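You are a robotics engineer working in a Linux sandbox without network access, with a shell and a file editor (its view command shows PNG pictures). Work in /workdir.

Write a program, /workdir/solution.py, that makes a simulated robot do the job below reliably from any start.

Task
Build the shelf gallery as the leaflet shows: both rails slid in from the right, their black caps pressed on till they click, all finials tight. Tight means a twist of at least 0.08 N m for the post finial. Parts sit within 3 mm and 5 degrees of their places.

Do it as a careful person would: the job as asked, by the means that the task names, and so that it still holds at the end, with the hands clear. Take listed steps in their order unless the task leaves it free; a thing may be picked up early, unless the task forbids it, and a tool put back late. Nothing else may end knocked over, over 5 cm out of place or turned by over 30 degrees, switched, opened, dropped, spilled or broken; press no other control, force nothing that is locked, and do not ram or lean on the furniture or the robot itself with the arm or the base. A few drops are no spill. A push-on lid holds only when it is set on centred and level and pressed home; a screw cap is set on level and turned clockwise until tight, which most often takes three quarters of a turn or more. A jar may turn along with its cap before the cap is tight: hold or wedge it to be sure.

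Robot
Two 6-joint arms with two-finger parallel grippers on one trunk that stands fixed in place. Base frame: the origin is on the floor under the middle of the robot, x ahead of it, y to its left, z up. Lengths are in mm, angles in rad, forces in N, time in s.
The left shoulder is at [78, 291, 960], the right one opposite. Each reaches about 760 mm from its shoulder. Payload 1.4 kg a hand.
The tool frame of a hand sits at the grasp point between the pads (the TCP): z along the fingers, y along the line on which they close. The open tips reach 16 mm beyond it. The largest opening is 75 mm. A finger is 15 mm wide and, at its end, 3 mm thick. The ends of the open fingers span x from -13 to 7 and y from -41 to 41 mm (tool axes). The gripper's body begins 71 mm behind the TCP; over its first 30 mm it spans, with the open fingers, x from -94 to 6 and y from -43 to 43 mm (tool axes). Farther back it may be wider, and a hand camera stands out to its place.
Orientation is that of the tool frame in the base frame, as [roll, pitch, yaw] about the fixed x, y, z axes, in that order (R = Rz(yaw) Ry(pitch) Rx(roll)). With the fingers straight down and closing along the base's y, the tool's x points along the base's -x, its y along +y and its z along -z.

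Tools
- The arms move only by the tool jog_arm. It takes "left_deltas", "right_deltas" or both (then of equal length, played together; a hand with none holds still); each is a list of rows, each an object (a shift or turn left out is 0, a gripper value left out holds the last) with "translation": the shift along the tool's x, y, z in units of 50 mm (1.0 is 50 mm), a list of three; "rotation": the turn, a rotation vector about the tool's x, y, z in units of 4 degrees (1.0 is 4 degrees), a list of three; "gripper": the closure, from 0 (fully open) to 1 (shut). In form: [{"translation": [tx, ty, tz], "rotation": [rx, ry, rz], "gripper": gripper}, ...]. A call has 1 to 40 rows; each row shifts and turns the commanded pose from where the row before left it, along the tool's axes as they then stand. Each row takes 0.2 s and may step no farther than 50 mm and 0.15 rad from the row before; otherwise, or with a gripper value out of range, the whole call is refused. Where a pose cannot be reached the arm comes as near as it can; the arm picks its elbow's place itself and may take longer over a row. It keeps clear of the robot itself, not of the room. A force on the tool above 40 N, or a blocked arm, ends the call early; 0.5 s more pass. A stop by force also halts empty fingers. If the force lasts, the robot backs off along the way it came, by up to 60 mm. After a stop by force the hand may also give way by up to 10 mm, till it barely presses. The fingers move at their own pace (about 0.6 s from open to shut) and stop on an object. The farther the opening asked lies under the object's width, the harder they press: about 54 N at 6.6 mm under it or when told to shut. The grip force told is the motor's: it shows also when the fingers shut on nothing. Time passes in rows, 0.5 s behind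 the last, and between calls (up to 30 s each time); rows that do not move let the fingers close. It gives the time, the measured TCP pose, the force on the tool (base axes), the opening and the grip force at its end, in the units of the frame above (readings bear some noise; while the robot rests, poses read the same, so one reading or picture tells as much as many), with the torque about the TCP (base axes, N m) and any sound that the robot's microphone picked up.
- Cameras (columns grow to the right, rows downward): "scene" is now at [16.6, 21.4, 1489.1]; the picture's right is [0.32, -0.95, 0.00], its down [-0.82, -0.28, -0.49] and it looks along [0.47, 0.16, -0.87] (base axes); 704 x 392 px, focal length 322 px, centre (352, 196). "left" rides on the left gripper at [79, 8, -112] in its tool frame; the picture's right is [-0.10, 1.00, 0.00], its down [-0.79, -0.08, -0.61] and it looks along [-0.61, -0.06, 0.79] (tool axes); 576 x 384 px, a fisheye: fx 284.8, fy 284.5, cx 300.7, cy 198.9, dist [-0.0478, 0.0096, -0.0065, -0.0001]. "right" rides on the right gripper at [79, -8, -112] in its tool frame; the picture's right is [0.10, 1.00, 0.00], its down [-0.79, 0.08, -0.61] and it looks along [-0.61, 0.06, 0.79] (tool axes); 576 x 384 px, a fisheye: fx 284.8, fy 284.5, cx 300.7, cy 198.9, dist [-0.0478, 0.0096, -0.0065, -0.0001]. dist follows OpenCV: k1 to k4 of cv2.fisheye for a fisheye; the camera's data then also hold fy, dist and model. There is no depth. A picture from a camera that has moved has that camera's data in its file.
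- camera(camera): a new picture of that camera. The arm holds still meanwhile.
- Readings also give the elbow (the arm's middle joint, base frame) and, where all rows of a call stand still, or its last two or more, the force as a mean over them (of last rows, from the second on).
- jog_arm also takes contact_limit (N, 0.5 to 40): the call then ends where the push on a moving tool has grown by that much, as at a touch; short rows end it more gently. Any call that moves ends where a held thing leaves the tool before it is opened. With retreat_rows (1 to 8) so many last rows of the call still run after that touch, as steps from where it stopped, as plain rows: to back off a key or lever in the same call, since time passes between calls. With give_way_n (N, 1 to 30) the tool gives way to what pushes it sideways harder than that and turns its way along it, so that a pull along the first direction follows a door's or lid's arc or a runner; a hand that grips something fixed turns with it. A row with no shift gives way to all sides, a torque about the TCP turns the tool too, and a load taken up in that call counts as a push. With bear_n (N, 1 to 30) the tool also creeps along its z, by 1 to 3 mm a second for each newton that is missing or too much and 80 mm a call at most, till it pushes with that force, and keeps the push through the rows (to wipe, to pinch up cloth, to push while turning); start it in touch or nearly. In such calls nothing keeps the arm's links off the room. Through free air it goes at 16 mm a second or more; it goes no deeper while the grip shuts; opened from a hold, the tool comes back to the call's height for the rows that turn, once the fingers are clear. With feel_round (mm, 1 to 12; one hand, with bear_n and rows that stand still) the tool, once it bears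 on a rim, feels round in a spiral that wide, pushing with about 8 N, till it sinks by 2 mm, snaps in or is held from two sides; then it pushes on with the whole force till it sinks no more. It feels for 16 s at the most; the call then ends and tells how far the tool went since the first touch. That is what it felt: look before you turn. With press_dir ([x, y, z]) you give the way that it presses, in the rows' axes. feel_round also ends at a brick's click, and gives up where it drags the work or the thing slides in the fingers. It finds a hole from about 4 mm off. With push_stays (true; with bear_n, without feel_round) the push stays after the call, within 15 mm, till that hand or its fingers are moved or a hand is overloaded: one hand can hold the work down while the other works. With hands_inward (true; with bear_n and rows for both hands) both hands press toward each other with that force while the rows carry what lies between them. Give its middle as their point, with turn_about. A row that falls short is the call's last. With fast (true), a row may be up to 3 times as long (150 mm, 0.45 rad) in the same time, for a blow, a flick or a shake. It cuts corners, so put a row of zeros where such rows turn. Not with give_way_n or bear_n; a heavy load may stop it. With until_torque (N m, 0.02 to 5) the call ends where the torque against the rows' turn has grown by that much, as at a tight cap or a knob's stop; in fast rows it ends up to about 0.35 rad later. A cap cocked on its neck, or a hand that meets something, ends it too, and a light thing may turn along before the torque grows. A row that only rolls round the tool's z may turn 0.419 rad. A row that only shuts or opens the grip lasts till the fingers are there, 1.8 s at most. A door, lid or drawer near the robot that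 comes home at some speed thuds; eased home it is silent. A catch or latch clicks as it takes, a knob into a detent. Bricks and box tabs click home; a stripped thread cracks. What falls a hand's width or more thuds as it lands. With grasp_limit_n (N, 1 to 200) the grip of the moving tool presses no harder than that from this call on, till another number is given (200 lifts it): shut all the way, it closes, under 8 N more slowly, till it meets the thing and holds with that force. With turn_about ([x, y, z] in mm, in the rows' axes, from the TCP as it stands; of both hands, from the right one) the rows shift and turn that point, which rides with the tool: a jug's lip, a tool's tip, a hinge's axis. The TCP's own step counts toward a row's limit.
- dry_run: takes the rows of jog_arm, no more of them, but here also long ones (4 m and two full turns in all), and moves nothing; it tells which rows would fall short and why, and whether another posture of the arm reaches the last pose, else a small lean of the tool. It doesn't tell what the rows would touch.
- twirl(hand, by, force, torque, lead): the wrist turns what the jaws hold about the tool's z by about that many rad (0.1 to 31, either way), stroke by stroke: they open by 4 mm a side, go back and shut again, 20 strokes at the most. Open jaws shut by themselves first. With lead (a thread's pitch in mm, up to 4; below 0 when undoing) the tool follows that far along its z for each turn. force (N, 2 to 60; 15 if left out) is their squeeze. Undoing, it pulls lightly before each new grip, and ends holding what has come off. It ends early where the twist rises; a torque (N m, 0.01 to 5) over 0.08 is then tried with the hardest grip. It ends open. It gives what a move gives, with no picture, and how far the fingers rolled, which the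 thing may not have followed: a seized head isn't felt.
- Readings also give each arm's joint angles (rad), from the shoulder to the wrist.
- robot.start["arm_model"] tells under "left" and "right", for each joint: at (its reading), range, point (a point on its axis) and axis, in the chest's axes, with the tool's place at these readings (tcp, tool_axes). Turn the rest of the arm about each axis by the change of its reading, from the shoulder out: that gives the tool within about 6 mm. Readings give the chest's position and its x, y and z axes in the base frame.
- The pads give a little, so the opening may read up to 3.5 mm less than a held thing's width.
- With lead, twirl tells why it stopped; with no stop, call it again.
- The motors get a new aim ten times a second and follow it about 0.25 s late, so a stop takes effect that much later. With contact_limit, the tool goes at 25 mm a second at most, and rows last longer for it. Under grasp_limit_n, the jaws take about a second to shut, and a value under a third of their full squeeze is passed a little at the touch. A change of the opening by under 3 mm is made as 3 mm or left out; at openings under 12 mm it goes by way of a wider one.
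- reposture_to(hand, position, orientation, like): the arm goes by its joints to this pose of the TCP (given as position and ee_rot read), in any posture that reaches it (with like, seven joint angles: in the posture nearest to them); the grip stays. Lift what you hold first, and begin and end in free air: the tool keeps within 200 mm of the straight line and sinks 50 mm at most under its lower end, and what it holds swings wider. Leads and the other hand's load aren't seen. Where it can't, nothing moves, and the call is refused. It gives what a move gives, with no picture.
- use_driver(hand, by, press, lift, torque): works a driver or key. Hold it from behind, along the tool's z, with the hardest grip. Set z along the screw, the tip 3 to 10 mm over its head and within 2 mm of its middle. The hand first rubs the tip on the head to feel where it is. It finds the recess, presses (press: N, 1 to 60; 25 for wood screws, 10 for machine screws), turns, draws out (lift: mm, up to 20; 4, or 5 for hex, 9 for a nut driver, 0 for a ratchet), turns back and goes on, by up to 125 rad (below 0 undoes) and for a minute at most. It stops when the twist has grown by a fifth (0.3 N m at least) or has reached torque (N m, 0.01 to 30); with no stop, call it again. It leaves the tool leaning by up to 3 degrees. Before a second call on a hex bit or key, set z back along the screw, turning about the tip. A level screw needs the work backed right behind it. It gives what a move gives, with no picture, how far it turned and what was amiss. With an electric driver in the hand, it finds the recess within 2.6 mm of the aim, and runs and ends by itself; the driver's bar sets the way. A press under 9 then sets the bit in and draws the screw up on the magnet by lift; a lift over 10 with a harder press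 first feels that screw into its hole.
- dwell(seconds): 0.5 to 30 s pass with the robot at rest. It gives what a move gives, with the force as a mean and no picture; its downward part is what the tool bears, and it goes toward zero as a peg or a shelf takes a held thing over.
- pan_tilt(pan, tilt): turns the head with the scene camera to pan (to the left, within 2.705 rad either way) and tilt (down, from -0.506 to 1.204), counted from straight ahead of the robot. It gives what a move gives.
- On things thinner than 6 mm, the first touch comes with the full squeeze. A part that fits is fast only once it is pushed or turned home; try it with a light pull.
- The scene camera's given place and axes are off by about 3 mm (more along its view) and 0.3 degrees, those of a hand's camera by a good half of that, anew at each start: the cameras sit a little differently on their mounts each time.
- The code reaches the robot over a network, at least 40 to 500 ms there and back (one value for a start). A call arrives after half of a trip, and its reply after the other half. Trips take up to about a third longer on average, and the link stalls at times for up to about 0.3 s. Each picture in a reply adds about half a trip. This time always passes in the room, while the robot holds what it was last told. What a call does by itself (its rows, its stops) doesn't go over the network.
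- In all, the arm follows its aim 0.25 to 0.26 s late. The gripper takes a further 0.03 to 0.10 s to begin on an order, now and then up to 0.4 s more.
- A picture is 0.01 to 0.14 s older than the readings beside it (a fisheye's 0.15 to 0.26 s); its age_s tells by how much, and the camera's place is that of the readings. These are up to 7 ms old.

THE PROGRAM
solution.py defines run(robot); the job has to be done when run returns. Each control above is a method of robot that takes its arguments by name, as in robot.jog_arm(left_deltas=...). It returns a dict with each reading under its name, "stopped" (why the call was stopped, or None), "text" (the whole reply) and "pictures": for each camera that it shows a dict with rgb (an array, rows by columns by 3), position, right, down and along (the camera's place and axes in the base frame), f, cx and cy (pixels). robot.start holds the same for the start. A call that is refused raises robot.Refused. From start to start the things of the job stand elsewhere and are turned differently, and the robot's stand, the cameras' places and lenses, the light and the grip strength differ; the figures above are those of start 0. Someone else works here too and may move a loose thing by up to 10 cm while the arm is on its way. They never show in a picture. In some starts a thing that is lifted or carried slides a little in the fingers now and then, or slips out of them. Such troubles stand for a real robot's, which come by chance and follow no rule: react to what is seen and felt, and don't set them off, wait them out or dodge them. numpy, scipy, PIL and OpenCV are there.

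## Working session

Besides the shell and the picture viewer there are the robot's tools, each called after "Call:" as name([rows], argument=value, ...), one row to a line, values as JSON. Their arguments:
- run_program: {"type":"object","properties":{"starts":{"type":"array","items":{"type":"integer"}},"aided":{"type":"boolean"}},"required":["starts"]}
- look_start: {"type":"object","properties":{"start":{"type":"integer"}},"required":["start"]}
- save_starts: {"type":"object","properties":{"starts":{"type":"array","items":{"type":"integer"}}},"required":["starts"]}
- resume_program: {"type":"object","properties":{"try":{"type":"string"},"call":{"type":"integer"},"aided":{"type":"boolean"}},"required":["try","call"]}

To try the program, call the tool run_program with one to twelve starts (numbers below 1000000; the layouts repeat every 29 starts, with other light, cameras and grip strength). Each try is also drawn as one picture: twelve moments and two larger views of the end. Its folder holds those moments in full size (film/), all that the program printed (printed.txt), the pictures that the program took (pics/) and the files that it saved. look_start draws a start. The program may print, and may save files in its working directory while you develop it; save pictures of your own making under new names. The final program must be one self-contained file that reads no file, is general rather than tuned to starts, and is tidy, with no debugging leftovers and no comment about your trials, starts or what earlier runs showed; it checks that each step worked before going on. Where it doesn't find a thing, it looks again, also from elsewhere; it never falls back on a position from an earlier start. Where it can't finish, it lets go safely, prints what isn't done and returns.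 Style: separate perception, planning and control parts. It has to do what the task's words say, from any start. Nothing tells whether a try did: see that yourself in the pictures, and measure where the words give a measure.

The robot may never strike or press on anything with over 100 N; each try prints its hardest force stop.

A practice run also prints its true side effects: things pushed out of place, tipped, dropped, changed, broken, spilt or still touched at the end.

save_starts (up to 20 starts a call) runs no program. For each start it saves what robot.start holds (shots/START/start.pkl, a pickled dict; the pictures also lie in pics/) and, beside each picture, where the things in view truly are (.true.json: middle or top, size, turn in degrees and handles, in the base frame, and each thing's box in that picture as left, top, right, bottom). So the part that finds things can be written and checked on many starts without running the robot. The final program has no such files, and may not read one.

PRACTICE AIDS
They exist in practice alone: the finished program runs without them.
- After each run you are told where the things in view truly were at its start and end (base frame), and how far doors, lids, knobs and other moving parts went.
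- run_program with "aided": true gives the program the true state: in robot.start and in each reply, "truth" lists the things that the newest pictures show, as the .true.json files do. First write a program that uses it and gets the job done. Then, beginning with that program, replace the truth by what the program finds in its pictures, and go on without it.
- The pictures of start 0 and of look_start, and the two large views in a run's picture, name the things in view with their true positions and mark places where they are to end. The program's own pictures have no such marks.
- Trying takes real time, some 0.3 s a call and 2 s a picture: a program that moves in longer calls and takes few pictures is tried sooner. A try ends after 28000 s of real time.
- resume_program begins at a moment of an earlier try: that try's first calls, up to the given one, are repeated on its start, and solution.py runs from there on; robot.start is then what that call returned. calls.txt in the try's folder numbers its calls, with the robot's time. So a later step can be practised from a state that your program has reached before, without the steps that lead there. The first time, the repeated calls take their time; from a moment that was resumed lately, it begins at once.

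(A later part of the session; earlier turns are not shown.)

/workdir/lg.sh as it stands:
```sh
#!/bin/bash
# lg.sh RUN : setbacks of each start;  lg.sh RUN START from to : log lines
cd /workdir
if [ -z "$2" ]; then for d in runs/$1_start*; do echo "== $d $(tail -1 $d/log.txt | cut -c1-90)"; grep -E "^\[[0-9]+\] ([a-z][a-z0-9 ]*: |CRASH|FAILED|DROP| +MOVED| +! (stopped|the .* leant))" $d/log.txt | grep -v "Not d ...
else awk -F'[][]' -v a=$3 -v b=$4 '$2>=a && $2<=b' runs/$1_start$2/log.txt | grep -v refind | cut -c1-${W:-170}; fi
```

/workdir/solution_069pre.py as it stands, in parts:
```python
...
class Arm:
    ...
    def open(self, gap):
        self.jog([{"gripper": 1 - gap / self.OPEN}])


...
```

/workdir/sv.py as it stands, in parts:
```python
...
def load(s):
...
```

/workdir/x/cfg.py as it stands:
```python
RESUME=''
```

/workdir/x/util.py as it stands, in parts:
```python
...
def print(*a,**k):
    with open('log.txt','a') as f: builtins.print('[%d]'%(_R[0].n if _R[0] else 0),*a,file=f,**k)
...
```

```bash
cd /workdir; ./lg.sh 068 1033 930 975 | cut -c1-220 | tail -30; sed -n '958,968p' runs/068_start1033/calls.txt | cut -c1-400; cat src/bench.py
```

```text
[933]     #100 sight_held l board 0.74/404 [ 1.1  1.1  2.7 -0.1  0.1  0.2] finial 0.73/36 [-0.5 -0.2 -3.8 -0.4  1.4 -0.2] cams 3.5
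[933]     # held err [-0.4 -1.3 -0.3]
[940]    on top 1.2444435404119503
[951]     #101 sight_held l board 0.75/399 [ 1.3  0.2  3.5 -0.1  0.1  0. ] finial 0.71/33 [-0.3 -0.   0.1 -0.1  0.4 -0. ] cams 3.8
[951]     # held err [ 0.8 -1.  -0.3]
[951]    set on [ 0.4 -0.4  5.6] sunk 2.9
[954] DONE finial 2 t=1723 TRUE [-0.2  0.6  6. ] yaw -8 tilt 0 board [499.0, 145.0]
[954]   take finial lying [ 391.  -315.7  739.9] right lean 36 (np.float64(20.4),)
[958]     #102 sight_lying r finial 0.73/41 [-0.5 -1.3  0.4  0.   0.  -1.2] cams
[965]    ! stopped in row 1 (right hand): the force on the tool passed its limit at 40 N (the readings are from after the
[967] finial 3: stopped in row 1 (right hand): the force on the tool passed its limit at 40 N (the readings are from after the stop); the commanded pose is now the measur
[967] SETBACK in <lambda> ff set_on_stud fetch take2 take grip jog
[972]   take finial lying [ 390.5 -317.   740.4] right lean 35 (np.float64(20.4),)
958 1760.0 s camera
959 1761.7 s jog_arm
960 1762.7 s jog_arm
961 1764.9 s jog_arm
962 1766.0 s jog_arm
963 1767.0 s jog_arm
964 1768.0 s jog_arm
965 1768.9 s jog_arm
966 1769.7 s reposture_to
967 1770.5 s reposture_to
968 1771.5 s jog_arm


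# ----------------------------------------------------------------------------
# Control: both arms at the table, looking and travelling
# ----------------------------------------------------------------------------
def stand(x, y, z, yaw, lean):
    return pose(tool_down(math.radians(yaw), math.radians(lean)), vec(x, y, z))


PARKING = {"left": stand(260, 470, 990, 35, 5), "right": stand(260, -470, 990, -35, 5)}
LOOKOUTS = {"left": [stand(*p) for p in ((330, 200, 930, -15, 25), (300, 80, 900, -10, 0), (450, 130, 890, -50, 20),
                                         (540, 250, 900, -60, 40), (590, 400, 900, 0, 45), (480, 360, 890, 50, 15),
                                         (420, 570, 900, 20, 30), (290, 480, 900, 45, 0), (270, 320, 900, -5, 0))],
            "right": [stand(*p) for p in ((350, -80, 930, 25, 25), (300, -110, 900, 10, 0), (440, 0, 890, 60, 30),
                                          (540, -130, 900, 60, 40), (590, -230, 900, 0, 45), (470, -150, 890, -35, 15),
                                          (430, -360, 900, 70, 30), (380, -330, 900, 5, 15))]}


class Bench:
    """The arms, and what is known of the things on the table. `fast` holds the seats that are finished."""

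    def __init__(self, robot):
        self.robot = robot
        self.arms = {side: Arm(robot, side) for side in ARM_BASE}
        self.arms["left"].partner, self.arms["right"].partner = self.arms["right"], self.arms["left"]
        self.things, self.board, self.area, self.clutter = [], None, None, None
        self.fast, self.shunned, self.tours = set(), [], 0

    @staticmethod
    def sweep(arm, T):
        """Moves between poses that are high over the table."""
        arm.swing(joint_steps([arm.q, arm.joints_for(T)], 0.05)[1:])

    def tour(self, arm):
        """Views from all round the table; each further tour takes them from somewhat other places."""
        views, sway = [], self.tours * 2.4
        for T in LOOKOUTS[arm.side]:
            if self.tours:
                T = pose(rot_z(0.3 * math.sin(sway)) @ T[:3, :3], T[:3, 3] + 25 * heading(sway) + 15 * UP)
            if joint_margin(arm.model.joints(T)) > 0.03 or not self.tours:
                if self.board is None:
                    self.sweep(arm, T)
                    views.append(arm.look())
                elif self.try_travel(arm, T, arm.OPEN):
                    views.append(self.look(arm))
        return views

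    def calibrate(self):
        """Finds the board, and on it the errors of both arms. Returns the views taken."""
        views = []
        for arm in self.arms.values():
            self.sweep(arm.partner, PARKING[arm.partner.side])
            own = self.tour(arm)
            fit_mount(arm.model, own[:4])
            arm.model.calibrated = True
            views += own
        self.tours += 1
        for view in views:
            view.update()
        board = calibrate_on_board(views, board_guesses(views))
        if board is None:
            raise Astray("the board is not to be seen")
        for arm in self.arms.values():
            arm.locate(arm.read)
        self.board, self.area = Thing(BOARD, board, BOARD.stances[0]), table_area(views)
        self.things = [self.board]
        return views

    def review(self):
        """Finds the board again and checks the parts on it that aren't fast. Returns the views taken."""
        views = []
        for arm in self.arms.values():
            if arm.held is None:
                self.park(arm.partner)
                views += self.tour(arm)
        self.tours += 1
        if not views or not refind_board(views, self.things, self.board):
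            raise Astray("the board is not to be seen")
        for part in self.things:
            if part.parent is self.board and part.seat not in self.fast:
                out = locate_in_seat(views, self.things, part)
                if out is not None or part.kind is not RAIL or solidity(views, part) < 0:
                    self.place(part, out)
        return views

    def survey(self):
        """Looks over the table with the hand cameras and finds the kit.

        A thing that isn't found again keeps its place, unless the views show that it has left."""
        views = self.calibrate() if self.board is None else self.review()
        loose = [t for t in self.things[1:] if t.parent is None]
        self.things = [t for t in self.things if t not in loose]
        for kind in (HOLDER, RAIL_REST, CAP_REST, RAIL, POST, FINIAL, CAP):
            wanted = kind.count - sum(t.kind is kind for t in self.things)
            found = find(views, self.things, kind, wanted, self.area) if wanted else []
            found += [t for t in loose if t.kind is kind and solidity(views, t) > -0.2 and not any(overlap(t, f) for f in found)]
            self.things += found[:wanted]
        self.clutter = self.clutter or Clutter(views, self.things, self.area)

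    def place(self, part, out):
        """Notes how far a part stands out of its seat; None means that it isn't there."""
        if out is None:
            part.attach(None)
            part.seat = None
        else:
            part.attach(self.board)
            part.local = part.seat.at(out, part.seat.spin(part.local))

    def room(self, arm, without=(), alone=False):
        things = [t for t in self.things if t not in without and t is not arm.held]
        return Room(arm.model, things, self.clutter, None if alone else arm.partner, self.shunned)

    def try_travel(self, arm, T, gap=None, insist=False):
        """Brings the tool to T if there is a clear route, or, if it insists, a narrow one.

        An empty hand changes its opening to `gap` on the way."""
        if arm.adrift:
            arm.anchor()
        goal, widest, room = arm.joints_for(T), max(arm.gap, gap or 0), self.room(arm)
        if room.other_clearance(T[None])[0] < 10:
            return False
        route = plan_route(room, arm.q, goal, widest, arm.held, 0.08)
        if route is None and insist:
            route = plan_route(room, arm.q, goal, widest, arm.held, 0.025)
        if route is None:
            return False
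        path = joint_steps([arm.q] + route, 0.03)
        if not arm.may_swing(path[1:]):
            return False
        clear = minimum_filter1d(room.clearance(path, widest, arm.held), 5)
        arm.swing(path[1:], np.clip(clear / 70, 0.2, 1.0 if arm.held is None else 0.7)[1:], gap)
        arm.anchor(30.0)
        return True

    def travel(self, arm, T, gap=None):
        """Brings the tool to T; an idle arm that is in the way is parked first."""
        other = arm.partner
        if not self.try_travel(arm, T, gap):
            if other.held is None and not self.parked(other):
                self.try_travel(other, PARKING[other.side], insist=True)
            if not self.try_travel(arm, T, gap, insist=True):
                self.shunned += [T] * 3
                raise Setback("no clear way for the %s arm" % arm.side)

    def parked(self, arm):
        return pose_gap(arm.pose, PARKING[arm.side])[0] < 50

    def park(self, arm):
        if not self.parked(arm):
            self.travel(arm, PARKING[arm.side])

    def make_way(self, arm, tools):
        """Parks the other arm if it is near any of the tool poses that this one is about to pass."""
        if self.room(arm).other_clearance(np.array(tools)).min() < 20:
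            self.park(arm.partner)

    def look(self, arm):
        return arm.look(arm.partner.bodies())

    def watch(self, arm, points, without=(), known=np.zeros((3, 3)), axis=np.zeros(3), enough=1.0):
        """Views of some points, for which the arm finds itself lookouts till their place is known well enough."""
        bodies = [(t.shape, t.pose) for t in self.things if t not in without] + arm.partner.bodies()
        views = []
        while len(views) < 2 and doubt(known, axis) > enough:
            for T, then in plan_lookouts(self.room(arm), arm.pose, points, bodies, known, axis):
                if doubt(then, axis) < 0.8 * doubt(known, axis) and self.try_travel(arm, T, arm.OPEN):
                    views.append(self.look(arm))
                    known = then
                    break
            else:
                break
        return views

    def inspect(self, arm, part):
        """How far a part stands out of its seat, as this arm, or else the other, sees it from close by."""
        way = self.board.pose[:3, :3] @ part.seat.way
        points = apply(part.pose, ring(6, {POST: 50, RAIL: 4}.get(part.kind, 12), 4))
        views = self.watch(arm, points, [part], 20 * (np.eye(3) - np.outer(way, way)), enough=1.1) or [self.look(arm)]
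        out = locate_in_seat(views, self.things, part)
        if out is None and arm.partner.held is None:
            self.park(arm)
            views = self.watch(arm.partner, points, [part], enough=1.3)
            out = locate_in_seat(views, self.things, part)
        if out is None:
            raise Astray("the %s is not to be seen in its place" % part.seat.name)
        self.place(part, out)
        if part.kind is POST and Survey(views, [board_about(self.board, part.middle)], self.things).mend_spin(part):
            raise Setback("the post has its holes the wrong way")
        return out
```

```bash
cd /workdir; ./lg.sh 064 165 255 300 | cut -c1-260 | tail -20; sed -n '270,282p' runs/064_start165/calls.txt | cut -c1-200; ls runs/064_start165/ck_*; cat x/util.py; cat bx.sh b.sh; cat x/extra.py
```

```text
[257]    post in [ 1.7  1.6 16.5  0.3  0.2  0.4]
[259]    post [ 0.5 -0.   1.3  0.4  0.2  0.1]
[266]     #32 sight_in_seat l board 0.78/110 [-0.1  0.4  0.7 -0.  -0.1  0.2] post 0.69/90 [ 0.1 -0.3  0.3 -0.2  0.2  0.4] cams
[266]     #33 sight_in_seat l board 0.79/110 [-0.1  0.6  0.6 -0.  -0.1  0.2] post 0.69/90 [ 0.1 -0.3 -7.5 -0.2  0.1  0.4] cams
[266]     #34 sight_in_seat l board 0.78/110 [-0.1  0.5  0.6 -0.  -0.1  0.2] post 0.69/90 [ 0.1 -0.3 -3.6 -0.1  0.2  0.4] cams
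[266]     #35 inspect l board 0.73/200 [-0.2  0.2  0.7 -0.  -0.1  0.2] cams
[266]   inspect post 2 0.3 TRUE [ 0.4 -0.2  0.4] yaw 0 tilt 0 board [552.0, 139.0]
[266] DONE post 2 t=486 TRUE [ 0.4 -0.2  0.4] yaw 0 tilt 0 board [552.0, 139.0]
[266]   take post lying [412.4 499.4 740.7] left lean 51 (np.float64(16.0),)
[271]     #36 sight_lying l post 0.80/56 [ 0.2 -3.7 -2.  -0.1  0.6 -0.3] cams
[278]    ! stopped in row 1 (left hand): the force on the tool passed its limit at 40 N (the readings are from after the 
[280] post 1: stopped in row 1 (left hand): the force on the tool passed its limit at 40 N (the readings are from after the stop); the commanded pose is now the measured 
[280] SETBACK in <lambda> fit_post fetch take2 take grip jog
[285]   take post lying [412.6 495.7 738.7] left lean 20 (np.float64(16.0),)
[289]     #37 sight_lying l post 0.83/69 [ 4.   1.6  1.6 -0.  -0.4 -0.1] cams
[293]    grip [-0.6 -0.1 -0.4  0.2  0.1  0. ] gap 15.6
[299]    ! the left forearm leant on something, up to 5 N
[300]    ! the left forearm leant on something, up to 8 N
270 506.4 s reposture_to
271 506.5 s camera
272 508.4 s jog_arm
273 509.4 s jog_arm
274 511.6 s jog_arm
275 512.6 s jog_arm
276 513.6 s jog_arm
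277 514.6 s jog_arm
278 515.4 s jog_arm
279 516.2 s reposture_to
280 517.0 s reposture_to
281 518.0 s jog_arm
282 519.0 s jog_arm
runs/064_start165/ck_1012.pkl
runs/064_start165/ck_1203.pkl
runs/064_start165/ck_130.pkl
runs/064_start165/ck_1384.pkl
runs/064_start165/ck_163.pkl
runs/064_start165/ck_1659.pkl
runs/064_start165/ck_195.pkl
runs/064_start165/ck_227.pkl
runs/064_start165/ck_266.pkl
runs/064_start165/ck_345.pkl
runs/064_start165/ck_36.pkl
runs/064_start165/ck_434.pkl
runs/064_start165/ck_487.pkl
runs/064_start165/ck_579.pkl
runs/064_start165/ck_632.pkl
runs/064_start165/ck_829.pkl

import pickle,os,sys,time,traceback,builtins
np.set_printoptions(precision=1,suppress=True,linewidth=200)
KINDS_={k.name:k for k in (BOARD,HOLDER,RAIL_REST,CAP_REST,RAIL,POST,FINIAL,CAP)}
SEATS_={s.name:s for s in POST_SEATS+RAIL_SEATS+CAP_SEATS+FINIAL_SEATS}
_R=[None]
def print(*a,**k):
    with open('log.txt','a') as f: builtins.print('[%d]'%(_R[0].n if _R[0] else 0),*a,file=f,**k)
class Counting:
    def __init__(s,robot): s.r=robot; s.start=robot.start; s.n=0; s.pics=0; s.Refused=robot.Refused; s.t=0; s.truth=[]; s.board=None; _R[0]=s
    def __getattr__(s,k):
        f=getattr(s.r,k)
        def g(**kw):
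            s.n+=1; s.pics+=k=='camera'; r=f(**kw); s.t=r.get('time',s.t)
            if k=='camera' and 'truth' in r:
                s.truth=r['truth']; s.board=next((t for t in s.truth if 'board' in t['name']),s.board)
            for l in r['text'].split('\n'):
                if any(w in l for w in ('click','thud','crack','heard','sound','out of reach','leant','left the')) or (r.get('stopped') and 'stopped' in l and 'torque grew' not in l): print('   !',l[:110])
            return r
        return g
def true_off(seat):
    s=_R[0]
    if not s.board: return ''
    B=pose(rot_z(math.radians(s.board['yaw'])),vec(*s.board['centre'])-12*UP); name={POST:'gallery post',RAIL:'gallery rail',CAP:'rail end cap',FINIAL:'post finial'}[seat.kind]
    m=apply(seat.pose,seat.kind.shape.middle); c=[(apply(inverse(B),t['centre'])-m,t) for t in s.truth if t['name']==name]
    if not c: return 'unseen'
    d,t=min(c,key=lambda e:np.linalg.norm(e[0])); return 'TRUE %s yaw %.0f tilt %s board %s'%(d,wrap(t['yaw']-s.board['yaw'],180),t.get('tilt'),s.board['centre'][:2])
def save_state(b,name):
    idx={t:k for k,t in enumerate(b.things)}
    th=[(t.kind.name,t.local,t.stance and t.stance.name,None if t.parent is None else (idx[t.parent] if t.parent in idx else t.parent.side),t.seat and t.seat.name) for t in b.things]
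    pickle.dump(dict(things=th,area=b.area,cl=b.clutter.__dict__,n=b.robot.n,fast=[s.name for s in b.fast],tours=b.tours,arms={s:dict(x=a.model.x,mount=a.model.mount,aim=a.aim,bias=a.bias,tint=a.table_tint) for s,a in b.arms.items()}),open(name,'wb'))
def load_state(b,name):
    d=pickle.load(open(name,'rb')); K=KINDS_
    b.things=[Thing(K[n],T,next((s for s in K[n].stances if s.name==st),None)) for n,T,st,_,_ in d['things']]
    for t,(_,_,_,p,seat) in zip(b.things,d['things']):
        t.seat=SEATS_.get(seat)
        if p is not None: t.parent=b.things[p] if isinstance(p,int) else b.arms[p]
        if isinstance(p,str): b.arms[p].held=t
    b.board=b.things[0]; b.area=d['area']; b.clutter=Clutter.__new__(Clutter); b.clutter.__dict__.update(d['cl'])
    b.fast={SEATS_[n] for n in d['fast']}; b.tours=d['tours']
    if hasattr(b,'robot'): b.robot.n=d.get('n',0)
    for s,a in b.arms.items():
        e=d['arms'][s]; a.model.set(e['x']); a.model.mount=e['mount']; a.model.calibrated=True; a.aim=e['aim']; a.bias=e['bias']; a.note(a.reply); a.table_tint=e['tint']
def d6(A,B):
    x=untwist(inverse(A)@B); return np.concatenate([x[:3],np.degrees(x[3:])])
def crop_(v,from_base,p,bodies,half=55,size=400,occ=()):
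    c=apply(from_base,p); uv=v.lens.project(c); s=size/(2*half*285/np.linalg.norm(c))
    A=np.array([[-s,0,size/2+s*uv[0]],[0,-s,size/2+s*uv[1]]])
    im=cv2.warpAffine(np.clip(v.picture.rgb*1.2,0,255).astype('u1'),A,(size,size),flags=cv2.INTER_CUBIC)
    for k,(sh,T) in enumerate(bodies):
        if np.linalg.norm(apply(T,sh.middle)-p)>sh.radius+half*1.5: continue
        m=EdgeMatches(v.picture,sh,from_base@T,[(a,from_base@t) for j,(a,t) in enumerate(list(bodies)+list(occ)) if j!=k],2.5,2.5)
        for q,w in zip(m.uv,m.pull(np.zeros(len(m.uv)),1.0)[1]): cv2.circle(im,tuple(np.round((A@[*q,1])*16).astype(int).tolist()),16,(0,255,255) if w>0.3 else (255,0,0),-1,cv2.LINE_AA,4)
    return im
_n=[0]
def savecrops(ims,name):
    from PIL import Image
    _n[0]+=1; Image.fromarray(np.hstack(ims)).save(f'my_{_n[0]:03d}_{name}.jpg',quality=88); return _n[0]
def instrument(robot):
    init=Survey.__init__; look=Arm.look
    def look2(s,*a,**k):
        v=look(s,*a,**k); v.index=robot.pics; return v
    Arm.look=look2
    def init2(s,views,freedoms,things,*a,**k):
        init(s,views,freedoms,things,*a,**k); who=sys._getframe(1).f_code.co_name
        if who in('try_place','survey_from') or not views: return
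        report(s,who,a,k)
    def report(s,who,a=(),k={}):
        views,freedoms=s.views,s.freedoms
        f=freedoms[-1]; p=freedoms[0].pivot[:3,3] if len(freedoms)>1 else f.thing.middle
        n=savecrops([crop_(v,s._from_base(j,s.fit.x),p,[(t.shape,s.pose_of(t)) for t in s.believed],occ=v.occluders) for j,v in enumerate(views)],who+'_'+f.thing.kind.name.replace(' ','_').replace("'",''))
        x=s.fit.x.reshape(-1,6)*[1,1,1,57.3,57.3,57.3]
        print(f'    #{n} {who}',views[0].model.side[0],' '.join('%s %.2f/%d %s'%(g.thing.kind.name,*s.support(g.thing),x[j]) for j,g in enumerate(freedoms)),'cams',*[np.round(np.linalg.norm(r[:3]),1) for r in x[len(freedoms):]])
        T=list(s.believed)
        pickle.dump(dict(views=[(v.index,v.model.side,v.q,v.gap,v.picture.tint,[T_ for _,T_ in v.occluders],v.model.x,v.model.mount) for v in views],things=[(t.kind.name,s.believed[t],T.index(t.parent) if t.parent in s.believed else None) for t in T],freedoms=[(T.index(g.thing),g.spread,g.pivot) for g in freedoms],args=(a,k)),open(f'sv_{n:03d}.pkl','wb'))
    Survey.__init__=init2
    global search
    search0=search
    def search(views,things,part,*a):
        s=search0(views,things,part,*a); report(s,sys._getframe(1).f_code.co_name); d=d6(part.pose,s.pose_of(part)); e=np.linalg.norm(apply(s.pose_of(part),part.shape.middle)-part.middle)
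        if e>6: print('   MOVED',part.kind.name,'%.1f'%e,d)
        if part.parent is not None and part.parent is not things[0] and robot.board:
            B=pose(rot_z(math.radians(robot.board['yaw'])),vec(*robot.board['centre'])-12*UP); m=apply(inverse(s.pose_of(things[0]))@s.pose_of(part),part.shape.middle)
            c=[m-apply(inverse(B),t['centre']) for t in robot.truth if part.kind.name in t['name']]
            if c: print('    # held err',min(c,key=np.linalg.norm))
        return s
    swing=Arm.swing
    def swing2(s,P,*a,**k):
        q0=s.q; swing(s,P,*a,**k); e=np.degrees(s.q-P[-1])
        if np.abs(e).max()>2.5: print('  OFF',s.side,e,'goal',np.degrees(P[-1]),s.force)
        if np.abs(e).max()>12: print(s.reply["text"][-400:])
    Arm.swing=swing2
    pa=Arm.press_against
    def pa2(s,a,b):
        out=[]
        for arm,p in ((s,a),(s.partner,b)):
            A=arm.aim_for(arm.joints_for(p.tool),p.wrench); g=pose_gap(A,arm.read); qa=solve_joints(arm.side,A)
            out.append('%s lag %.0f/%.2f dq %.2f'%(arm.side[0],g[0],g[1],np.abs(qa-solve_joints(arm.side,arm.read)).max()))
        print('    # lags',*out); pa(s,a,b)
    Arm.press_against=pa2
    insp=Bench.inspect
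    def insp2(s,arm,part):
        seat=part.seat
        try: out=insp(s,arm,part); print('  inspect %s %.1f'%(seat.name,out),true_off(seat)); return out
        except Astray: print('  inspect',seat.name,'NONE',true_off(seat)); raise
    Bench.inspect=insp2
    surv=Bench.survey
    def surv2(s):
        surv(s); print('SURVEY',{k.name:sum(t.kind is k for t in s.things) for k in KINDS_.values()},'board',s.board.pose[:2,3],'%.1f'%math.degrees(math.atan2(s.board.pose[1,0],s.board.pose[0,0])))
        if not s.fast: save_state(s,'ck_%d.pkl'%robot.n)
    Bench.survey=surv2
    take=Handler.take
    def take2(s,t,arm,grasp,*a):
        print('  take',t.kind.name,t.stance and t.stance.name,t.middle,arm.side,'lean %.0f'%math.degrees(math.acos(-(t.pose@grasp)[2,2])),a); take(s,t,arm,grasp,*a)
    sd=Handler.set_down
    def sd2(s,arm,*a):
        t=arm.held; sd(s,arm,*a); print('  set down',t.kind.name,t.stance.name,t.middle)
    Handler.set_down=sd2
    Handler.take=take2
    fin=Job.finish
    def fin2(s,seat):
        if seat in _skip: _skip.discard(seat); return True
        ok=fin(s,seat); print('DONE' if ok else 'FAILED',seat.name,'t=%.0f'%robot.t,true_off(seat)); save_state(s,'ck_%d.pkl'%robot.n); return ok
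    Job.finish=fin2
    if 'EXTRA' in globals(): EXTRA(robot)
    rec=Job.recover
    def rec2(s,trouble,tried):
        tb=traceback.extract_tb(trouble.__traceback__); print('SETBACK in',' '.join(f.name for f in tb[1:])); rec(s,trouble,tried)
    Job.recover=rec2
_skip=set(); _run=run
def run(robot):
    robot=Counting(robot); instrument(robot)
    if robot.start.get('time',0)>1:
        init=Job.__init__; surv=Job.survey
        def init2(s,r): init(s,r); load_state(s,RESUME); _skip.update(s.fast)
        def surv2(s): Job.survey=surv
        Job.__init__=init2; Job.survey=surv2
        gather=Job.gather; Job.gather=lambda s: None if s.fast else gather(s)
    try: _run(robot)
    except Exception: print('CRASH',traceback.format_exc())
    builtins.print(open('log.txt').read().split('\n')[-2][:200])
#!/bin/bash
cd /workdir; echo "RESUME='/workdir/$1/ck_$2.pkl'" > x/cfg.py; python build.py x/util.py x/cfg.py x/extra.py
#!/bin/bash
# b.sh [runs/NNN_startS call]
cd /workdir; echo "RESUME='/workdir/$1/ck_$2.pkl'" > x/cfg.py; python build.py x/util.py x/cfg.py
def EXTRA(robot):
    steps=Job.steps
    Job.steps=lambda s: []
```

```bash
cd /workdir; grep -l "passed its limit" runs/*/log.txt | while read f; do echo $f; grep -A2 "! stopped.*passed its limit" $f | grep SETBACK | cut -c1-160; done; cat src/room.py
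```

```text
runs/026_start20/log.txt
[145] SETBACK in fit_post fetch take2 take settle glide jog
runs/026_start8/log.txt
[913] SETBACK in rec2 recover surv2 survey review tour try_travel swing2 swing glide jog
runs/060_start167/log.txt
[1276] SETBACK in <lambda> fit_finial screw settle glide jog
runs/064_start165/log.txt
[280] SETBACK in <lambda> fit_post fetch take2 take grip jog
runs/068_start1033/log.txt
[967] SETBACK in <lambda> ff set_on_stud fetch take2 take grip jog
runs/068_start1036/log.txt
[441] SETBACK in <lambda> fit_post fetch take2 take grip jog


# ----------------------------------------------------------------------------
# Planning: clearances, and routes between postures
# ----------------------------------------------------------------------------
def beads_along(*heights_and_radii):
    """Balls (x, y, z, radius) on a part's axis, which stand in for it in clearance checks."""
    return np.array([(0, 0, z, r) for z, r in heights_and_radii], float)


BEADS = {POST: beads_along((7, 7.5), (19, 14), *[(z, 11) for z in (31, 43, 55, 67, 79)], (91, 5)),
         FINIAL: beads_along((7, 11), (22.6, 9.2)),
         CAP: beads_along((7, 8), (17, 8)),
         RAIL: beads_along((4, 8), *[(z, 4.5) for z in np.arange(15, RAIL_LENGTH, 8)])}
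FINGER_SOLIDS = FINGERS[1].solids + FINGER_ROOTS[1].solids
CAMERA_BODY = Solid([(x, y, z) for x, z in ((86, -101), (100, -120), (81, -136), (66, -117)) for y in (-20, 20)])
HAND_SOLIDS = [box((-94, 8), (-48, 48), (-125, -66)), box((-84, -4), (-40, 40), (-200, -125)),
               box((0, 78), (-16, 16), (-150, -112)), CAMERA_BODY]
HAND_SHAPE = Shape("black", HAND_SOLIDS)
FINGER_PROBES = np.array([(x, y, z) for z, back, thick in ((16, -4.4, 3), (8, -9.5, 4), (0, -15, 5.4), (-11, -24.4, 7.2),
                                                           (-24, -31, 13), (-37, -38, 18), (-50, -60, 25))
                          for x in (7, back) for y in (0, thick)])
HAND_PROBES = np.vstack([s.corners for s in HAND_SOLIDS] +
                        [[(x, y, -66) for x in (-94, -60, -26, 8) for y in (-48, -16, 16, 48)]])
HAND_BEADS = vec((-65, 0, -95, 58), (-20, 0, -95, 58), (40, 0, -130, 30), (84, 0, -120, 30))
WRIST_BEADS = vec((58, 0, 36), (76, 0, 36), (35, 45, 42), (0, WRIST_DROP, 45))
LINK_RADIUS = 66.0
ROBOT_BLOCKS = [(pose(p=vec(40, 0, 815)), vec(123, 453, 33)), (pose(p=vec(0, 0, 1200)), vec(50, 50, 360))] + \
               [(pose(p=base - 35 * UP), vec(52, 52, 80)) for base in ARM_BASE.values()]


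def carried(T, points):
    """Points (k, 3) under each of the poses (n, 4, 4)."""
    return points @ T[..., :3, :3].swapaxes(-1, -2) + T[..., None, :3, 3]


def placed_beads(T, beads):
    points = carried(T, beads[:, :3])
    return np.concatenate([points, np.broadcast_to(beads[:, 3:], points.shape[:-1] + (1,))], -1)


def bead_gap(a, b):
    """Least distance between the balls a (n, k, 4) and the balls b (m, 4), for each n."""
    square = (a[..., :3] ** 2).sum(-1)[..., None] + (b[:, :3] ** 2).sum(-1) - 2 * a[..., :3] @ b[:, :3].T
    return (np.sqrt(np.maximum(square, 0)) - a[..., 3:] - b[:, 3]).min((1, 2), initial=1e3)


def link_beads(side, q):
    """Balls along the upper arm, the forearm and the wrist, for postures (n, 6)."""
    def limb(length, angle):
        return length * np.column_stack([np.sin(angle) * np.cos(q[:, 0]), np.sin(angle) * np.sin(q[:, 0]), np.cos(angle)])
    shoulder = ARM_BASE[side] + limb(SHOULDER_OUT, math.pi / 2 + 0 * q[:, 0])
    elbow = shoulder + limb(UPPER_ARM, q[:, 1])
    knuckle = elbow + limb(FOREARM[2], q[:, 1] + q[:, 2] - math.pi / 2)
    wrist = knuckle + limb(FOREARM[0], q[:, 1] + q[:, 2])
    centre = wrist + limb(WRIST_DROP, q[:, 1:4].sum(1))
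    points = np.stack([shoulder + t * (elbow - shoulder) for t in (0.4, 0.6, 0.8, 1)] +
                      [knuckle + t * (wrist - knuckle) for t in (0, 0.25, 0.5, 0.75, 1)] + [centre], 1)
    return np.concatenate([points, np.full(points.shape[:2] + (1,), LINK_RADIUS)], -1)


def wrist_beads(side, tools):
    """Balls for the wrist's bend and for the motor that stands out from it, at tool poses (n, 4, 4)."""
    centre = carried(tools, -TCP_FROM_WRIST[None])
    across = np.cross(UP, centre - ARM_BASE[side])
    out = np.cross(tools[:, None, :3, 2], across)
    out, up = (v / np.linalg.norm(v, axis=-1, keepdims=True) for v in (out, np.cross(out, across)))
    points = centre + out * WRIST_BEADS[:, :1] + up * WRIST_BEADS[:, 1:2]
    return np.concatenate([points, np.broadcast_to(WRIST_BEADS[:, 2:], points.shape[:-1] + (1,))], -1)


class Room:
    """What one arm has to keep clear of: things, clutter, the table, the robot and, if given, the other arm.

    `shunned` are tool poses at which things went wrong."""

    TIP_LEEWAY = 4.0

    def __init__(self, model, things, clutter, other=None, shunned=()):
        self.model, self.clutter, self.shunned = model, clutter, shunned
        self.blocks = list(ROBOT_BLOCKS)
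        beads = [np.zeros((0, 4))]
        for thing in things:
            if thing.kind in BEADS:
                beads.append(placed_beads(thing.pose, BEADS[thing.kind]))
            else:
                self.blocks += [(thing.pose @ pose(p=s.middle), np.ptp(s.corners, axis=0) / 2) for s in thing.shape.solids]
        self.other = np.zeros((0, 4))
        if other is not None:
            fingers = [(x, s * (other.gap / 2 + y), z, r) for s in (1, -1)
                       for x, y, z, r in ((0, 2, 8, 10), (-8, 3, -10, 18), (-20, 10, -42, 32))]
            self.other = np.vstack([placed_beads(other.pose, np.vstack([HAND_BEADS, fingers])),
                                    wrist_beads(other.side, other.pose[None])[0],
                                    link_beads(other.side, other.q[None] + other.model.offsets)[0]])
        self.beads = np.vstack(beads + [self.other])

    def above_ground(self, points):
        """Distance of points from the table, the clutter, the fixtures and the robot's stand."""
        gap = points[..., 2] - self.clutter.height(points[..., :2])
        for T, half in self.blocks:
            out = np.abs(apply(inverse(T), points)) - half
            gap = np.minimum(gap, np.linalg.norm(np.maximum(out, 0), axis=-1) + np.minimum(out.max(-1), 0))
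        return gap

    def hand_clearance(self, tools, gap):
        """Room around hand and wrist at tool poses (n, 4, 4); the fingertips count as a little farther off the ground."""
        probes = np.vstack([FINGER_PROBES * vec(1, s, 1) + vec(0, s * gap / 2, 0) for s in (1, -1)] + [HAND_PROBES])
        clear = (self.above_ground(carried(tools, probes)) + self.TIP_LEEWAY * (probes[:, 2] > 4)).min(1)
        at = tools[:, :3, 3]
        near = self.beads[np.linalg.norm(self.beads[:, :3] - np.clip(self.beads[:, :3], at.min(0), at.max(0)), axis=1) < 280]
        local = (near[:, :3] - at[:, None]) @ tools[:, :3, :3]
        beyond = np.abs(local[..., 1]) - gap / 2
        folded = np.stack([local[..., 0], np.maximum(beyond, 0), local[..., 2]], -1)
        distance = np.min([s.distance(folded) for s in FINGER_SOLIDS], axis=0)
        distance = np.where(beyond < 0, np.hypot(distance, beyond), distance)
        distance = np.min([distance] + [s.distance(local) for s in HAND_SOLIDS], axis=0)
        wrist = self.bead_clearance(wrist_beads(self.model.side, tools))
        return np.min([clear, wrist, (distance - near[:, 3]).min(1, initial=1e3)], axis=0)

    def bead_clearance(self, beads):
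        return np.minimum((self.above_ground(beads[..., :3]) - beads[..., 3]).min(1), bead_gap(beads, self.beads))

    def part_clearance(self, kind, poses):
        return self.bead_clearance(placed_beads(poses, BEADS[kind]))

    def link_clearance(self, q):
        return bead_gap(link_beads(self.model.side, q + self.model.offsets), self.other)

    def other_clearance(self, tools):
        """Room between the other arm and this one, at tool poses (n, 4, 4)."""
        postures = np.nan_to_num(self.model.rough_joints(tools))
        return np.minimum(self.link_clearance(postures), bead_gap(placed_beads(tools, HAND_BEADS), self.other))

    def clearance(self, q, gap, held=None):
        """Room around the arm and what it holds, at postures (n, 6)."""
        tools = np.array([self.model.tool(one, 0.0) for one in q])
        clear = np.minimum(self.hand_clearance(tools, gap), self.link_clearance(q))
        return clear if held is None else np.minimum(clear, self.part_clearance(held.kind, tools @ held.local))


JOINT_LEVERS = vec(450, 450, 350, 220, 160, 130)
TRAVEL_CLEARANCE, ROOMY = 25.0, 50.0


def joint_steps(waypoints, step):
    out = [waypoints[0]]
    for a, b in zip(waypoints, waypoints[1:]):
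        out += list(np.linspace(a, b, int(np.abs(b - a).max() / step) + 2)[1:])
    return np.array(out)


def postures_above(model, q):
    """Postures with the tool turned as at q, but higher and, where need be, nearer to the robot."""
    T = model.tool(q)
    found = []
    for rise in (25, 70, 130, 200):
        tools = np.array([shifted(T, rise * UP - back * heading(q[0])) for back in range(0, 200, 20)])
        postures = model.rough_joints(tools)
        found += list(postures[joint_margin(postures) > 0.04][:1])
    back = np.array([shifted(T, -d * T[:3, 2]) for d in (40, 100)])
    return found + [p for p in model.rough_joints(back) if joint_margin(p) > 0.04]


def hub_postures(model):
    tools = [pose(tool_down(bearing + turn, 0.25), ARM_BASE[model.side] + 370 * heading(bearing) + 20 * UP)
             for bearing in np.radians(np.arange(-60, 61, 30)) for turn in (-1.3, 0, 1.3)]
    return [q for q in model.rough_joints(np.array(tools)) if joint_margin(q) > 0.04]


def plan_route(room, start, goal, gap, held, widening):
    """Waypoints (postures) of a short and roomy way from start to goal, or None.

    Near the ends it may be tight, but it has to get wider by `widening` mm for each mm."""
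    nodes = np.array([start, goal] + postures_above(room.model, start) + postures_above(room.model, goal) +
                     hub_postures(room.model))
    cost = np.linalg.norm((nodes[:, None] - nodes) * JOINT_LEVERS, axis=-1) + 30
    at_ends = room.clearance(nodes[:2], gap, held)
    checked = set()
    for _ in range(250):
        _, previous = dijkstra(cost, indices=0, return_predecessors=True)
        if previous[1] < 0:
            break
        chain = [1]
        while chain[0] != 0:
            chain.insert(0, previous[chain[0]])
        edges = [edge for edge in zip(chain, chain[1:]) if edge not in checked]
        if not edges:
            return list(nodes[chain[1:]])
        edge = min(edges, key=lambda edge: cost[edge])
        path = joint_steps(nodes[list(edge)], 0.025)
        from_ends = np.linalg.norm((path[:, None] - nodes[:2]) * JOINT_LEVERS, axis=-1)
        needed = np.minimum((at_ends - 2.5 + widening * from_ends).min(1), TRAVEL_CLEARANCE)
        clear = room.clearance(path, gap, held)
        cost[edge] *= np.inf if (clear < needed).any() else 1 + 4 * ramp(clear, ROOMY, TRAVEL_CLEARANCE / 2).mean()
        checked.add(edge)
    return None


def insight(eyes, focus):
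    """What views from the eyes (..., 3) tell of a point's place, as information matrices."""
    sight = focus - eyes
    square = (sight ** 2).sum(-1)[..., None, None]
    return (np.eye(3) - sight[..., :, None] * sight[..., None, :] / square) * 180 ** 2 / np.maximum(square, 150 ** 2)


def doubt(information, axis):
    """The error (about mm) that is left of a point's place, mainly across an axis."""
    weights = np.eye(3) - 0.8 * np.outer(axis, axis)
    return np.sqrt(np.einsum("ij,...ji", weights, np.linalg.inv(information + 0.03 * np.eye(3))) / 2)


def share_seen(eye, points, bodies):
    return (first_hit([(shape, shifted(T, -eye)) for shape, T in bodies], points - eye, 0.5)[0] >= 1).mean()


def plan_lookouts(room, present, points, bodies, known, axis):
    """Tool poses from which the camera, looking past the bodies, adds most to what is `known` of some points.

    Returns the best few, each with what will be known then."""
    model, focus = room.model, points.mean(0)
    bearing = bearing_of(focus, model.side)
    tools = [present]
    for turn, lean, aside in itertools.product(range(-120, 121, 15), (-15, 0, 15, 30, 45, 60), (-0.55, 0, 0.55)):
        R = tool_down(bearing + math.radians(turn), math.radians(lean))
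        tools += [pose(R, focus - R @ (model.mount[:3, 3] + reach * unit(vec(ahead, aside, 1))))
                  for reach in (170, 210, 260, 320, 400) for ahead in (-0.16, -0.38)]
    tools = np.array(tools)
    q = model.rough_joints(tools)
    seen = (focus - tools[:, :3, 3])[:, None] @ tools[:, :3, :3] - model.mount[:3, 3]
    ahead, aside = (seen[:, 0, k] / seen[:, 0, 2] for k in (0, 1))
    usable = (joint_margin(q) > 0.08) & (seen[:, 0, 2] > 0) & (np.abs(ahead + 0.27) < 0.17) & (np.abs(aside) < 0.7)
    tools, q = tools[usable], q[usable]
    eyes = (tools @ model.mount)[:, :3, 3]
    gains = insight(eyes, focus)
    extra = 1 + 0.2 * np.abs(aside[usable]) + 0.15 * (np.flatnonzero(usable) > 0) + 0.3 * ramp(joint_margin(q), 0.35, 0.1)
    cost = doubt(known + gains, axis) * extra
    cost[np.minimum(room.hand_clearance(tools, 75.0), room.link_clearance(q)) < 28] = np.inf
    found = []
    for k in np.argsort(cost)[:min(np.isfinite(cost).sum(), 120)]:
        then = known + gains[k] * share_seen(eyes[k], points, bodies) ** 3
        found.append((doubt(then, axis) * extra[k], tools[k], then))
    return [entry[1:] for entry in sorted(found, key=lambda entry: entry[0])[:6]]
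```

```bash
cd /workdir; cat > solution.py <<'E'
def run(robot):
    from PIL import Image
    print(robot.start['left_position'], robot.start['left_wrist_force'], robot.start['left_finger_gap'])
    r = robot.jog_arm(left_deltas=[{"gripper": 1.0}], grasp_limit_n=200.0)
    print(r['text'][:900])
    robot.camera(camera='left')
E
```

```text
(no output)
```

Call:
resume_program(try="064_start165", call=277, aided=true)

```text
start 165: the program ran to its end; ended at 516 s after 2 calls; force stops 1, the hardest at 40 N; side effects: none; picture: runs/069_start165/film.png
truly, at the start (base frame, mm): oak shelf board middle [552.0, 139.0, 742.0], turned -88.0 degrees; gallery post middle [466.0, 606.0, 740.0], turned 139.0 degrees; gallery post middle [306.0, 254.0, 778.0], turned -78.0 degrees; gallery post middle [417.0, 496.0, 740.0], turned 98.0 degrees; gallery post middle [428.0, 331.0, 778.0], turned 165.0 degrees; gallery post middle [675.0, 343.0, 778.0], turned 74.0 degrees; gallery rail middle [329.0, 29.0, 750.0], turned 175.0 degrees; gallery rail middle [378.0, 25.0, 750.0], turned 175.0 degrees; post finial middle [490.0, -133.0, 740.0], turned 115.0 degrees; post finial middle [539.0, -180.0, 740.0], turned 63.0 degrees; post finial middle [513.0, -327.0, 740.0], turned 134.0 degrees; post finial middle [646.0, -165.0, 740.0], turned -11.0 degrees; post finial middle [718.0, -252.0, 740.0], turned -98.0 degrees; rail end cap middle [359.0, 440.0, 746.0], turned -179.0 degrees; rail end cap middle [409.0, 441.0, 746.0], turned -179.0 degrees; rail rest middle [354.0, 24.0, 740.0], turned -95.0 degrees
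truly, at the end (base frame, mm): oak shelf board middle [552.0, 139.0, 742.0], turned -88.0 degrees; gallery post middle [504.0, 217.0, 785.0], turned 92.0 degrees; gallery post middle [511.0, 57.0, 785.0], turned -88.0 degrees; gallery post middle [421.0, 496.0, 740.0], turned 98.0 degrees; gallery post middle [514.0, -23.0, 785.0], turned 92.0 degrees; gallery post middle [508.0, 137.0, 785.0], turned 92.0 degrees; gallery rail middle [329.0, 29.0, 750.0], turned 175.0 degrees; gallery rail middle [378.0, 25.0, 750.0], turned 175.0 degrees; post finial middle [513.0, -327.0, 740.0], turned 134.0 degrees; post finial middle [646.0, -165.0, 740.0], turned -11.0 degrees; post finial middle [541.0, -259.0, 740.0], turned -36.0 degrees; rail end cap middle [359.0, 440.0, 746.0], turned -179.0 degrees; rail end cap middle [409.0, 441.0, 746.0], turned -179.0 degrees; end cap rest middle [385.0, 440.0, 735.0], turned -89.0 degrees; post holder middle [551.0, 484.0, 742.0], turned -81.0 degrees; rail rest middle [354.0, 24.0, 740.0], turned -95.0 degrees
[393.0, 494.8, 747.4] [-14.8, -1.5, 16.2] 32.3
time: 515.4
left_position: [395.4, 495.3, 748.7]
left_ee_rot: [3.117, 0.911, -3.02]
left_wrist_force: [1.9, 0.1, -0.3]
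left_mean force: [-14.2, -1.98, 17.21]
left_torque: [-0.03, 0.06, 0.04]
left_finger_gap: 23.9
left_finger_force: 0.1
left_joint angles: [-0.654, 0.604, 0.0, 2.506, -0.815, 1.183, -0.342]
left_elbow: [194.9, 402.9, 1177.0]
right_position: [400.8, 194.1, 886.8]
right_ee_rot: [-3.046, 1.082, -2.677]
right_wrist_force: [-0.6, -0.5, 0.4]
right_mean force: [-0.03, 0.38, -0.19]
right_torque: [-0.01, 0.03, 0.03]
right_finger_gap: 74.9
right_finger_force: 0.0
right_joint angles: [1.115, 0.806, 0.0, 1.396, -0.002, 2.225, 0.367]
right_elbow: [153.0, -111.0, 1143.1]
left joints allow a turn about the tool's z of: [1.745, -2.443]
chest position: [0.0, -0.1, 960.0]
chest axes: [[1.0, 0.0, 0.0], [0.0, 1.0, 0.0], [0.0, 0.0, 1.0]]
head pan, tilt: [0.086, 1.002]
stops so far: 1, the harde
```

```bash
cd /workdir; grep -n "def ground_height" -A12 src/*.py; N=40 ./lg.sh 068 2>/dev/null | cut -c1-170 | grep -A25 1042 | head -40; grep -E "take cap|set down cap|DROP|drop" runs/068_start1042/log.txt | cut -c1-150
```

```text
src/scene.py:325:def ground_height(things, xy):
src/scene.py-326-    """Height of what lies under the points: the table, or the top of a fixture."""
src/scene.py-327-    z = np.full(np.shape(xy)[:-1], TABLE_Z)
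src/scene.py-328-    for thing in things:
src/scene.py-329-        if thing.kind.top is not None:
src/scene.py-330-            local = (xy - thing.pose[:2, 3]) @ thing.pose[:2, :2]
src/scene.py-331-            z[(np.abs(local) < thing.shape.corners.max(0)[:2]).all(-1)] = TABLE_Z + thing.kind.top
src/scene.py-332-    return z
src/scene.py-333-
src/scene.py-334-
src/scene.py-335-def best_views(views, thing, count):
src/scene.py-336-    """The views that show most of a thing, each from a different direction."""
src/scene.py-337-    corners = apply(thing.pose, thing.shape.corners[::max(len(thing.shape.corners) // 16, 1)])
== runs/068_start1042 [1726] The shelf gallery is built.
[48] DROP post left row 28 at [415.7  -0.9 830.9] gap 15.4
[48] post 5: half dropped
[62]    MOVED post 24.6 [  4.3  11.7 -21.2  -0.6  -2.5  -0.1]
[70] post 5: the post did not go into its socket
[79] DROP post left row 25 at [ 396.7 -123.2  808.4] gap 0.0
[135] post 5: the post slipped out of the fingers
[304] post 3: the post did not go into its socket
[390] post 1: a post had to be drawn nearer first
[514] DROP rail right row 3 at [303.8   7.8 793.5] gap 0.0
[514] lower rail: the rail slipped out of the fingers
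[695] DROP cap left row 7 at [314.3 452.9 811.3] gap 0.0
[695] cap of the lower rail: the cap slipped out of the fingers
[806] DROP cap left row 11 at [433.2 383.7 777.6] gap 0.0
[806] cap of the lower rail: the cap slipped out of the fingers
[1147] DROP finial right row 0 at [ 520.7 -222.1  756.3] gap 0.0
[1147] finial 4: the finial slipped out of the fingers
[1373] DROP finial right row 19 at [ 480.9 -315.5  786.8] gap 0.0
[1373] finial 2: the finial slipped out of the fingers
[1467] DROP finial left row 29 at [387.   97.8 956.9] gap 0.0
[1467] finial 2: the finial slipped out of the fingers
[1570]    MOVED finial 7.0 [ 0.4  0.1 -6.7 -0.8  5.   0.1]
[1634]    MOVED finial 10.2 [-0.7  9.8  2.  -0.7 -0.  -0.1]
[1652]    MOVED finial 6.2 [-6.3 -0.2 -2.   0.2  1.6 -0.2]
[48] DROP post left row 28 at [415.7  -0.9 830.9] gap 15.4
[48] post 5: half dropped
[79] DROP post left row 25 at [ 396.7 -123.2  808.4] gap 0.0
[514] DROP rail right row 3 at [303.8   7.8 793.5] gap 0.0
[682]   take cap lying [272.6 481.7 746.6] left lean 30 (np.float64(15.2),)
[695] DROP cap left row 7 at [314.3 452.9 811.3] gap 0.0
[773]   take cap lying [285.9 459.2 747.2] left lean 0 (np.float64(24.0),)
[792]   set down cap lying [547.7 425.7 737.6]
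[792]   take cap lying [547.7 425.7 737.6] left lean 24 (np.float64(15.2),)
[806] DROP cap left row 11 at [433.2 383.7 777.6] gap 0.0
[884]   take cap lying [311.1 450.9 746.5] left lean 30 (np.float64(15.2),)
[1029]   take cap lying [429.2 385.2 738. ] left lean 24 (np.float64(15.2),)
[1147] DROP finial right row 0 at [ 520.7 -222.1  756.3] gap 0.0
[1373] DROP finial right row 19 at [ 480.9 -315.5  786.8] gap 0.0
[1467] DROP finial left row 29 at [387.   97.8 956.9] gap 0.0
```

```bash
cd /workdir; cat > t_rest.py <<'E'
import pickle,glob,sys,numpy as np,math
fs=sorted(glob.glob(sys.argv[1]+'/ck_*.pkl'),key=lambda f:int(f.split('_')[-1][:-4]))
for f in fs:
    d=pickle.load(open(f,'rb'))
    print(f.split('/')[-1],[(n[:8],np.round(T[:2,3]).tolist(),round(math.degrees(math.atan2(T[1,0],T[0,0])))) for n,T,_,_,_ in d['things'] if 'rest' in n or 'holder' in n or n=='board'])
E
python t_rest.py runs/068_start1042
```

```text
ck_36.pkl [('board', [458.0, 158.0], -89), ('post hol', [431.0, 512.0], 91), ('rail res', [283.0, 9.0], 86), ('cap rest', [292.0, 465.0], 143)]
ck_210.pkl [('board', [458.0, 158.0], -89), ('post hol', [432.0, 513.0], 91), ('rail res', [284.0, 9.0], 86), ('cap rest', [294.0, 465.0], 143)]
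ck_240.pkl [('board', [459.0, 157.0], -89), ('post hol', [432.0, 513.0], 91), ('rail res', [284.0, 9.0], 86), ('cap rest', [294.0, 465.0], 143)]
ck_273.pkl [('board', [459.0, 157.0], -89), ('post hol', [432.0, 513.0], 91), ('rail res', [284.0, 9.0], 86), ('cap rest', [294.0, 465.0], 143)]
ck_330.pkl [('board', [459.0, 157.0], -89), ('post hol', [432.0, 513.0], 91), ('rail res', [284.0, 9.0], 86), ('cap rest', [294.0, 465.0], 143)]
ck_364.pkl [('board', [458.0, 157.0], -89), ('post hol', [432.0, 513.0], 91), ('rail res', [284.0, 9.0], 86), ('cap rest', [294.0, 465.0], 143)]
ck_465.pkl [('board', [459.0, 157.0], -89), ('post hol', [431.0, 513.0], 91), ('rail res', [284.0, 9.0], 86), ('cap rest', [294.0, 465.0], 143)]
ck_500.pkl [('board', [458.0, 157.0], -89), ('post hol', [431.0, 513.0], 91), ('rail res', [284.0, 9.0], 86), ('cap rest', [294.0, 465.0], 143)]
ck_592.pkl [('board', [458.0, 158.0], -89), ('post hol', [432.0, 513.0], 91), ('rail res', [284.0, 9.0], 86), ('cap rest', [294.0, 466.0], 143)]
ck_682.pkl [('board', [459.0, 157.0], -90), ('post hol', [432.0, 513.0], 91), ('rail res', [284.0, 9.0], 86), ('cap rest', [294.0, 466.0], 143)]
ck_773.pkl [('board', [459.0, 158.0], -89), ('post hol', [431.0, 512.0], 91), ('rail res', [285.0, 9.0], 87), ('cap rest', [292.0, 465.0], 144)]
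ck_884.pkl [('board', [460.0, 157.0], -89), ('post hol', [432.0, 513.0], 91), ('rail res', [284.0, 9.0], 87), ('cap rest', [291.0, 464.0], 144)]
ck_939.pkl [('board', [458.0, 158.0], -89), ('post hol', [432.0, 513.0], 91), ('rail res', [284.0, 9.0], 87), ('cap rest', [291.0, 464.0], 144)]
ck_1029.pkl [('board', [457.0, 158.0], -89), ('post hol', [432.0, 513.0], 91), ('rail res', [284.0, 9.0], 87), ('cap rest', [291.0, 464.0], 144)]
ck_1079.pkl [('board', [457.0, 158.0], -89), ('post hol', [432.0, 513.0], 91), ('rail res', [284.0, 9.0], 87), ('cap rest', [291.0, 464.0], 144)]
ck_1130.pkl [('board', [458.0, 159.0], -89), ('post hol', [432.0, 513.0], 91), ('rail res', [284.0, 9.0], 87), ('cap rest', [291.0, 464.0], 144)]
ck_1225.pkl [('board', [458.0, 159.0], -89), ('post hol', [432.0, 513.0], 91), ('rail res', [284.0, 9.0], 87), ('cap rest', [290.0, 465.0], 144)]
ck_1282.pkl [('board', [459.0, 159.0], -89), ('post hol', [432.0, 513.0], 91), ('rail res', [284.0, 9.0], 87), ('cap rest', [290.0, 465.0], 144)]
ck_1357.pkl [('board', [459.0, 159.0], -89), ('post hol', [432.0, 513.0], 91), ('rail res', [284.0, 9.0], 87), ('cap rest', [290.0, 465.0], 144)]
ck_1451.pkl [('board', [459.0, 158.0], -89), ('post hol', [432.0, 513.0], 91), ('rail res', [284.0, 9.0], 86), ('cap rest', [291.0, 464.0], 144)]
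ck_1546.pkl [('board', [458.0, 159.0], -89), ('post hol', [432.0, 513.0], 91), ('rail res', [283.0, 9.0], 86), ('cap rest', [291.0, 465.0], 144)]
ck_1604.pkl [('board', [457.0, 158.0], -89), ('post hol', [432.0, 513.0], 91), ('rail res', [283.0, 9.0], 86), ('cap rest', [291.0, 465.0], 144)]
ck_1674.pkl [('board', [455.0, 157.0], -89), ('post hol', [432.0, 513.0], 91), ('rail res', [283.0, 9.0], 86), ('cap rest', [291.0, 465.0], 144)]
```

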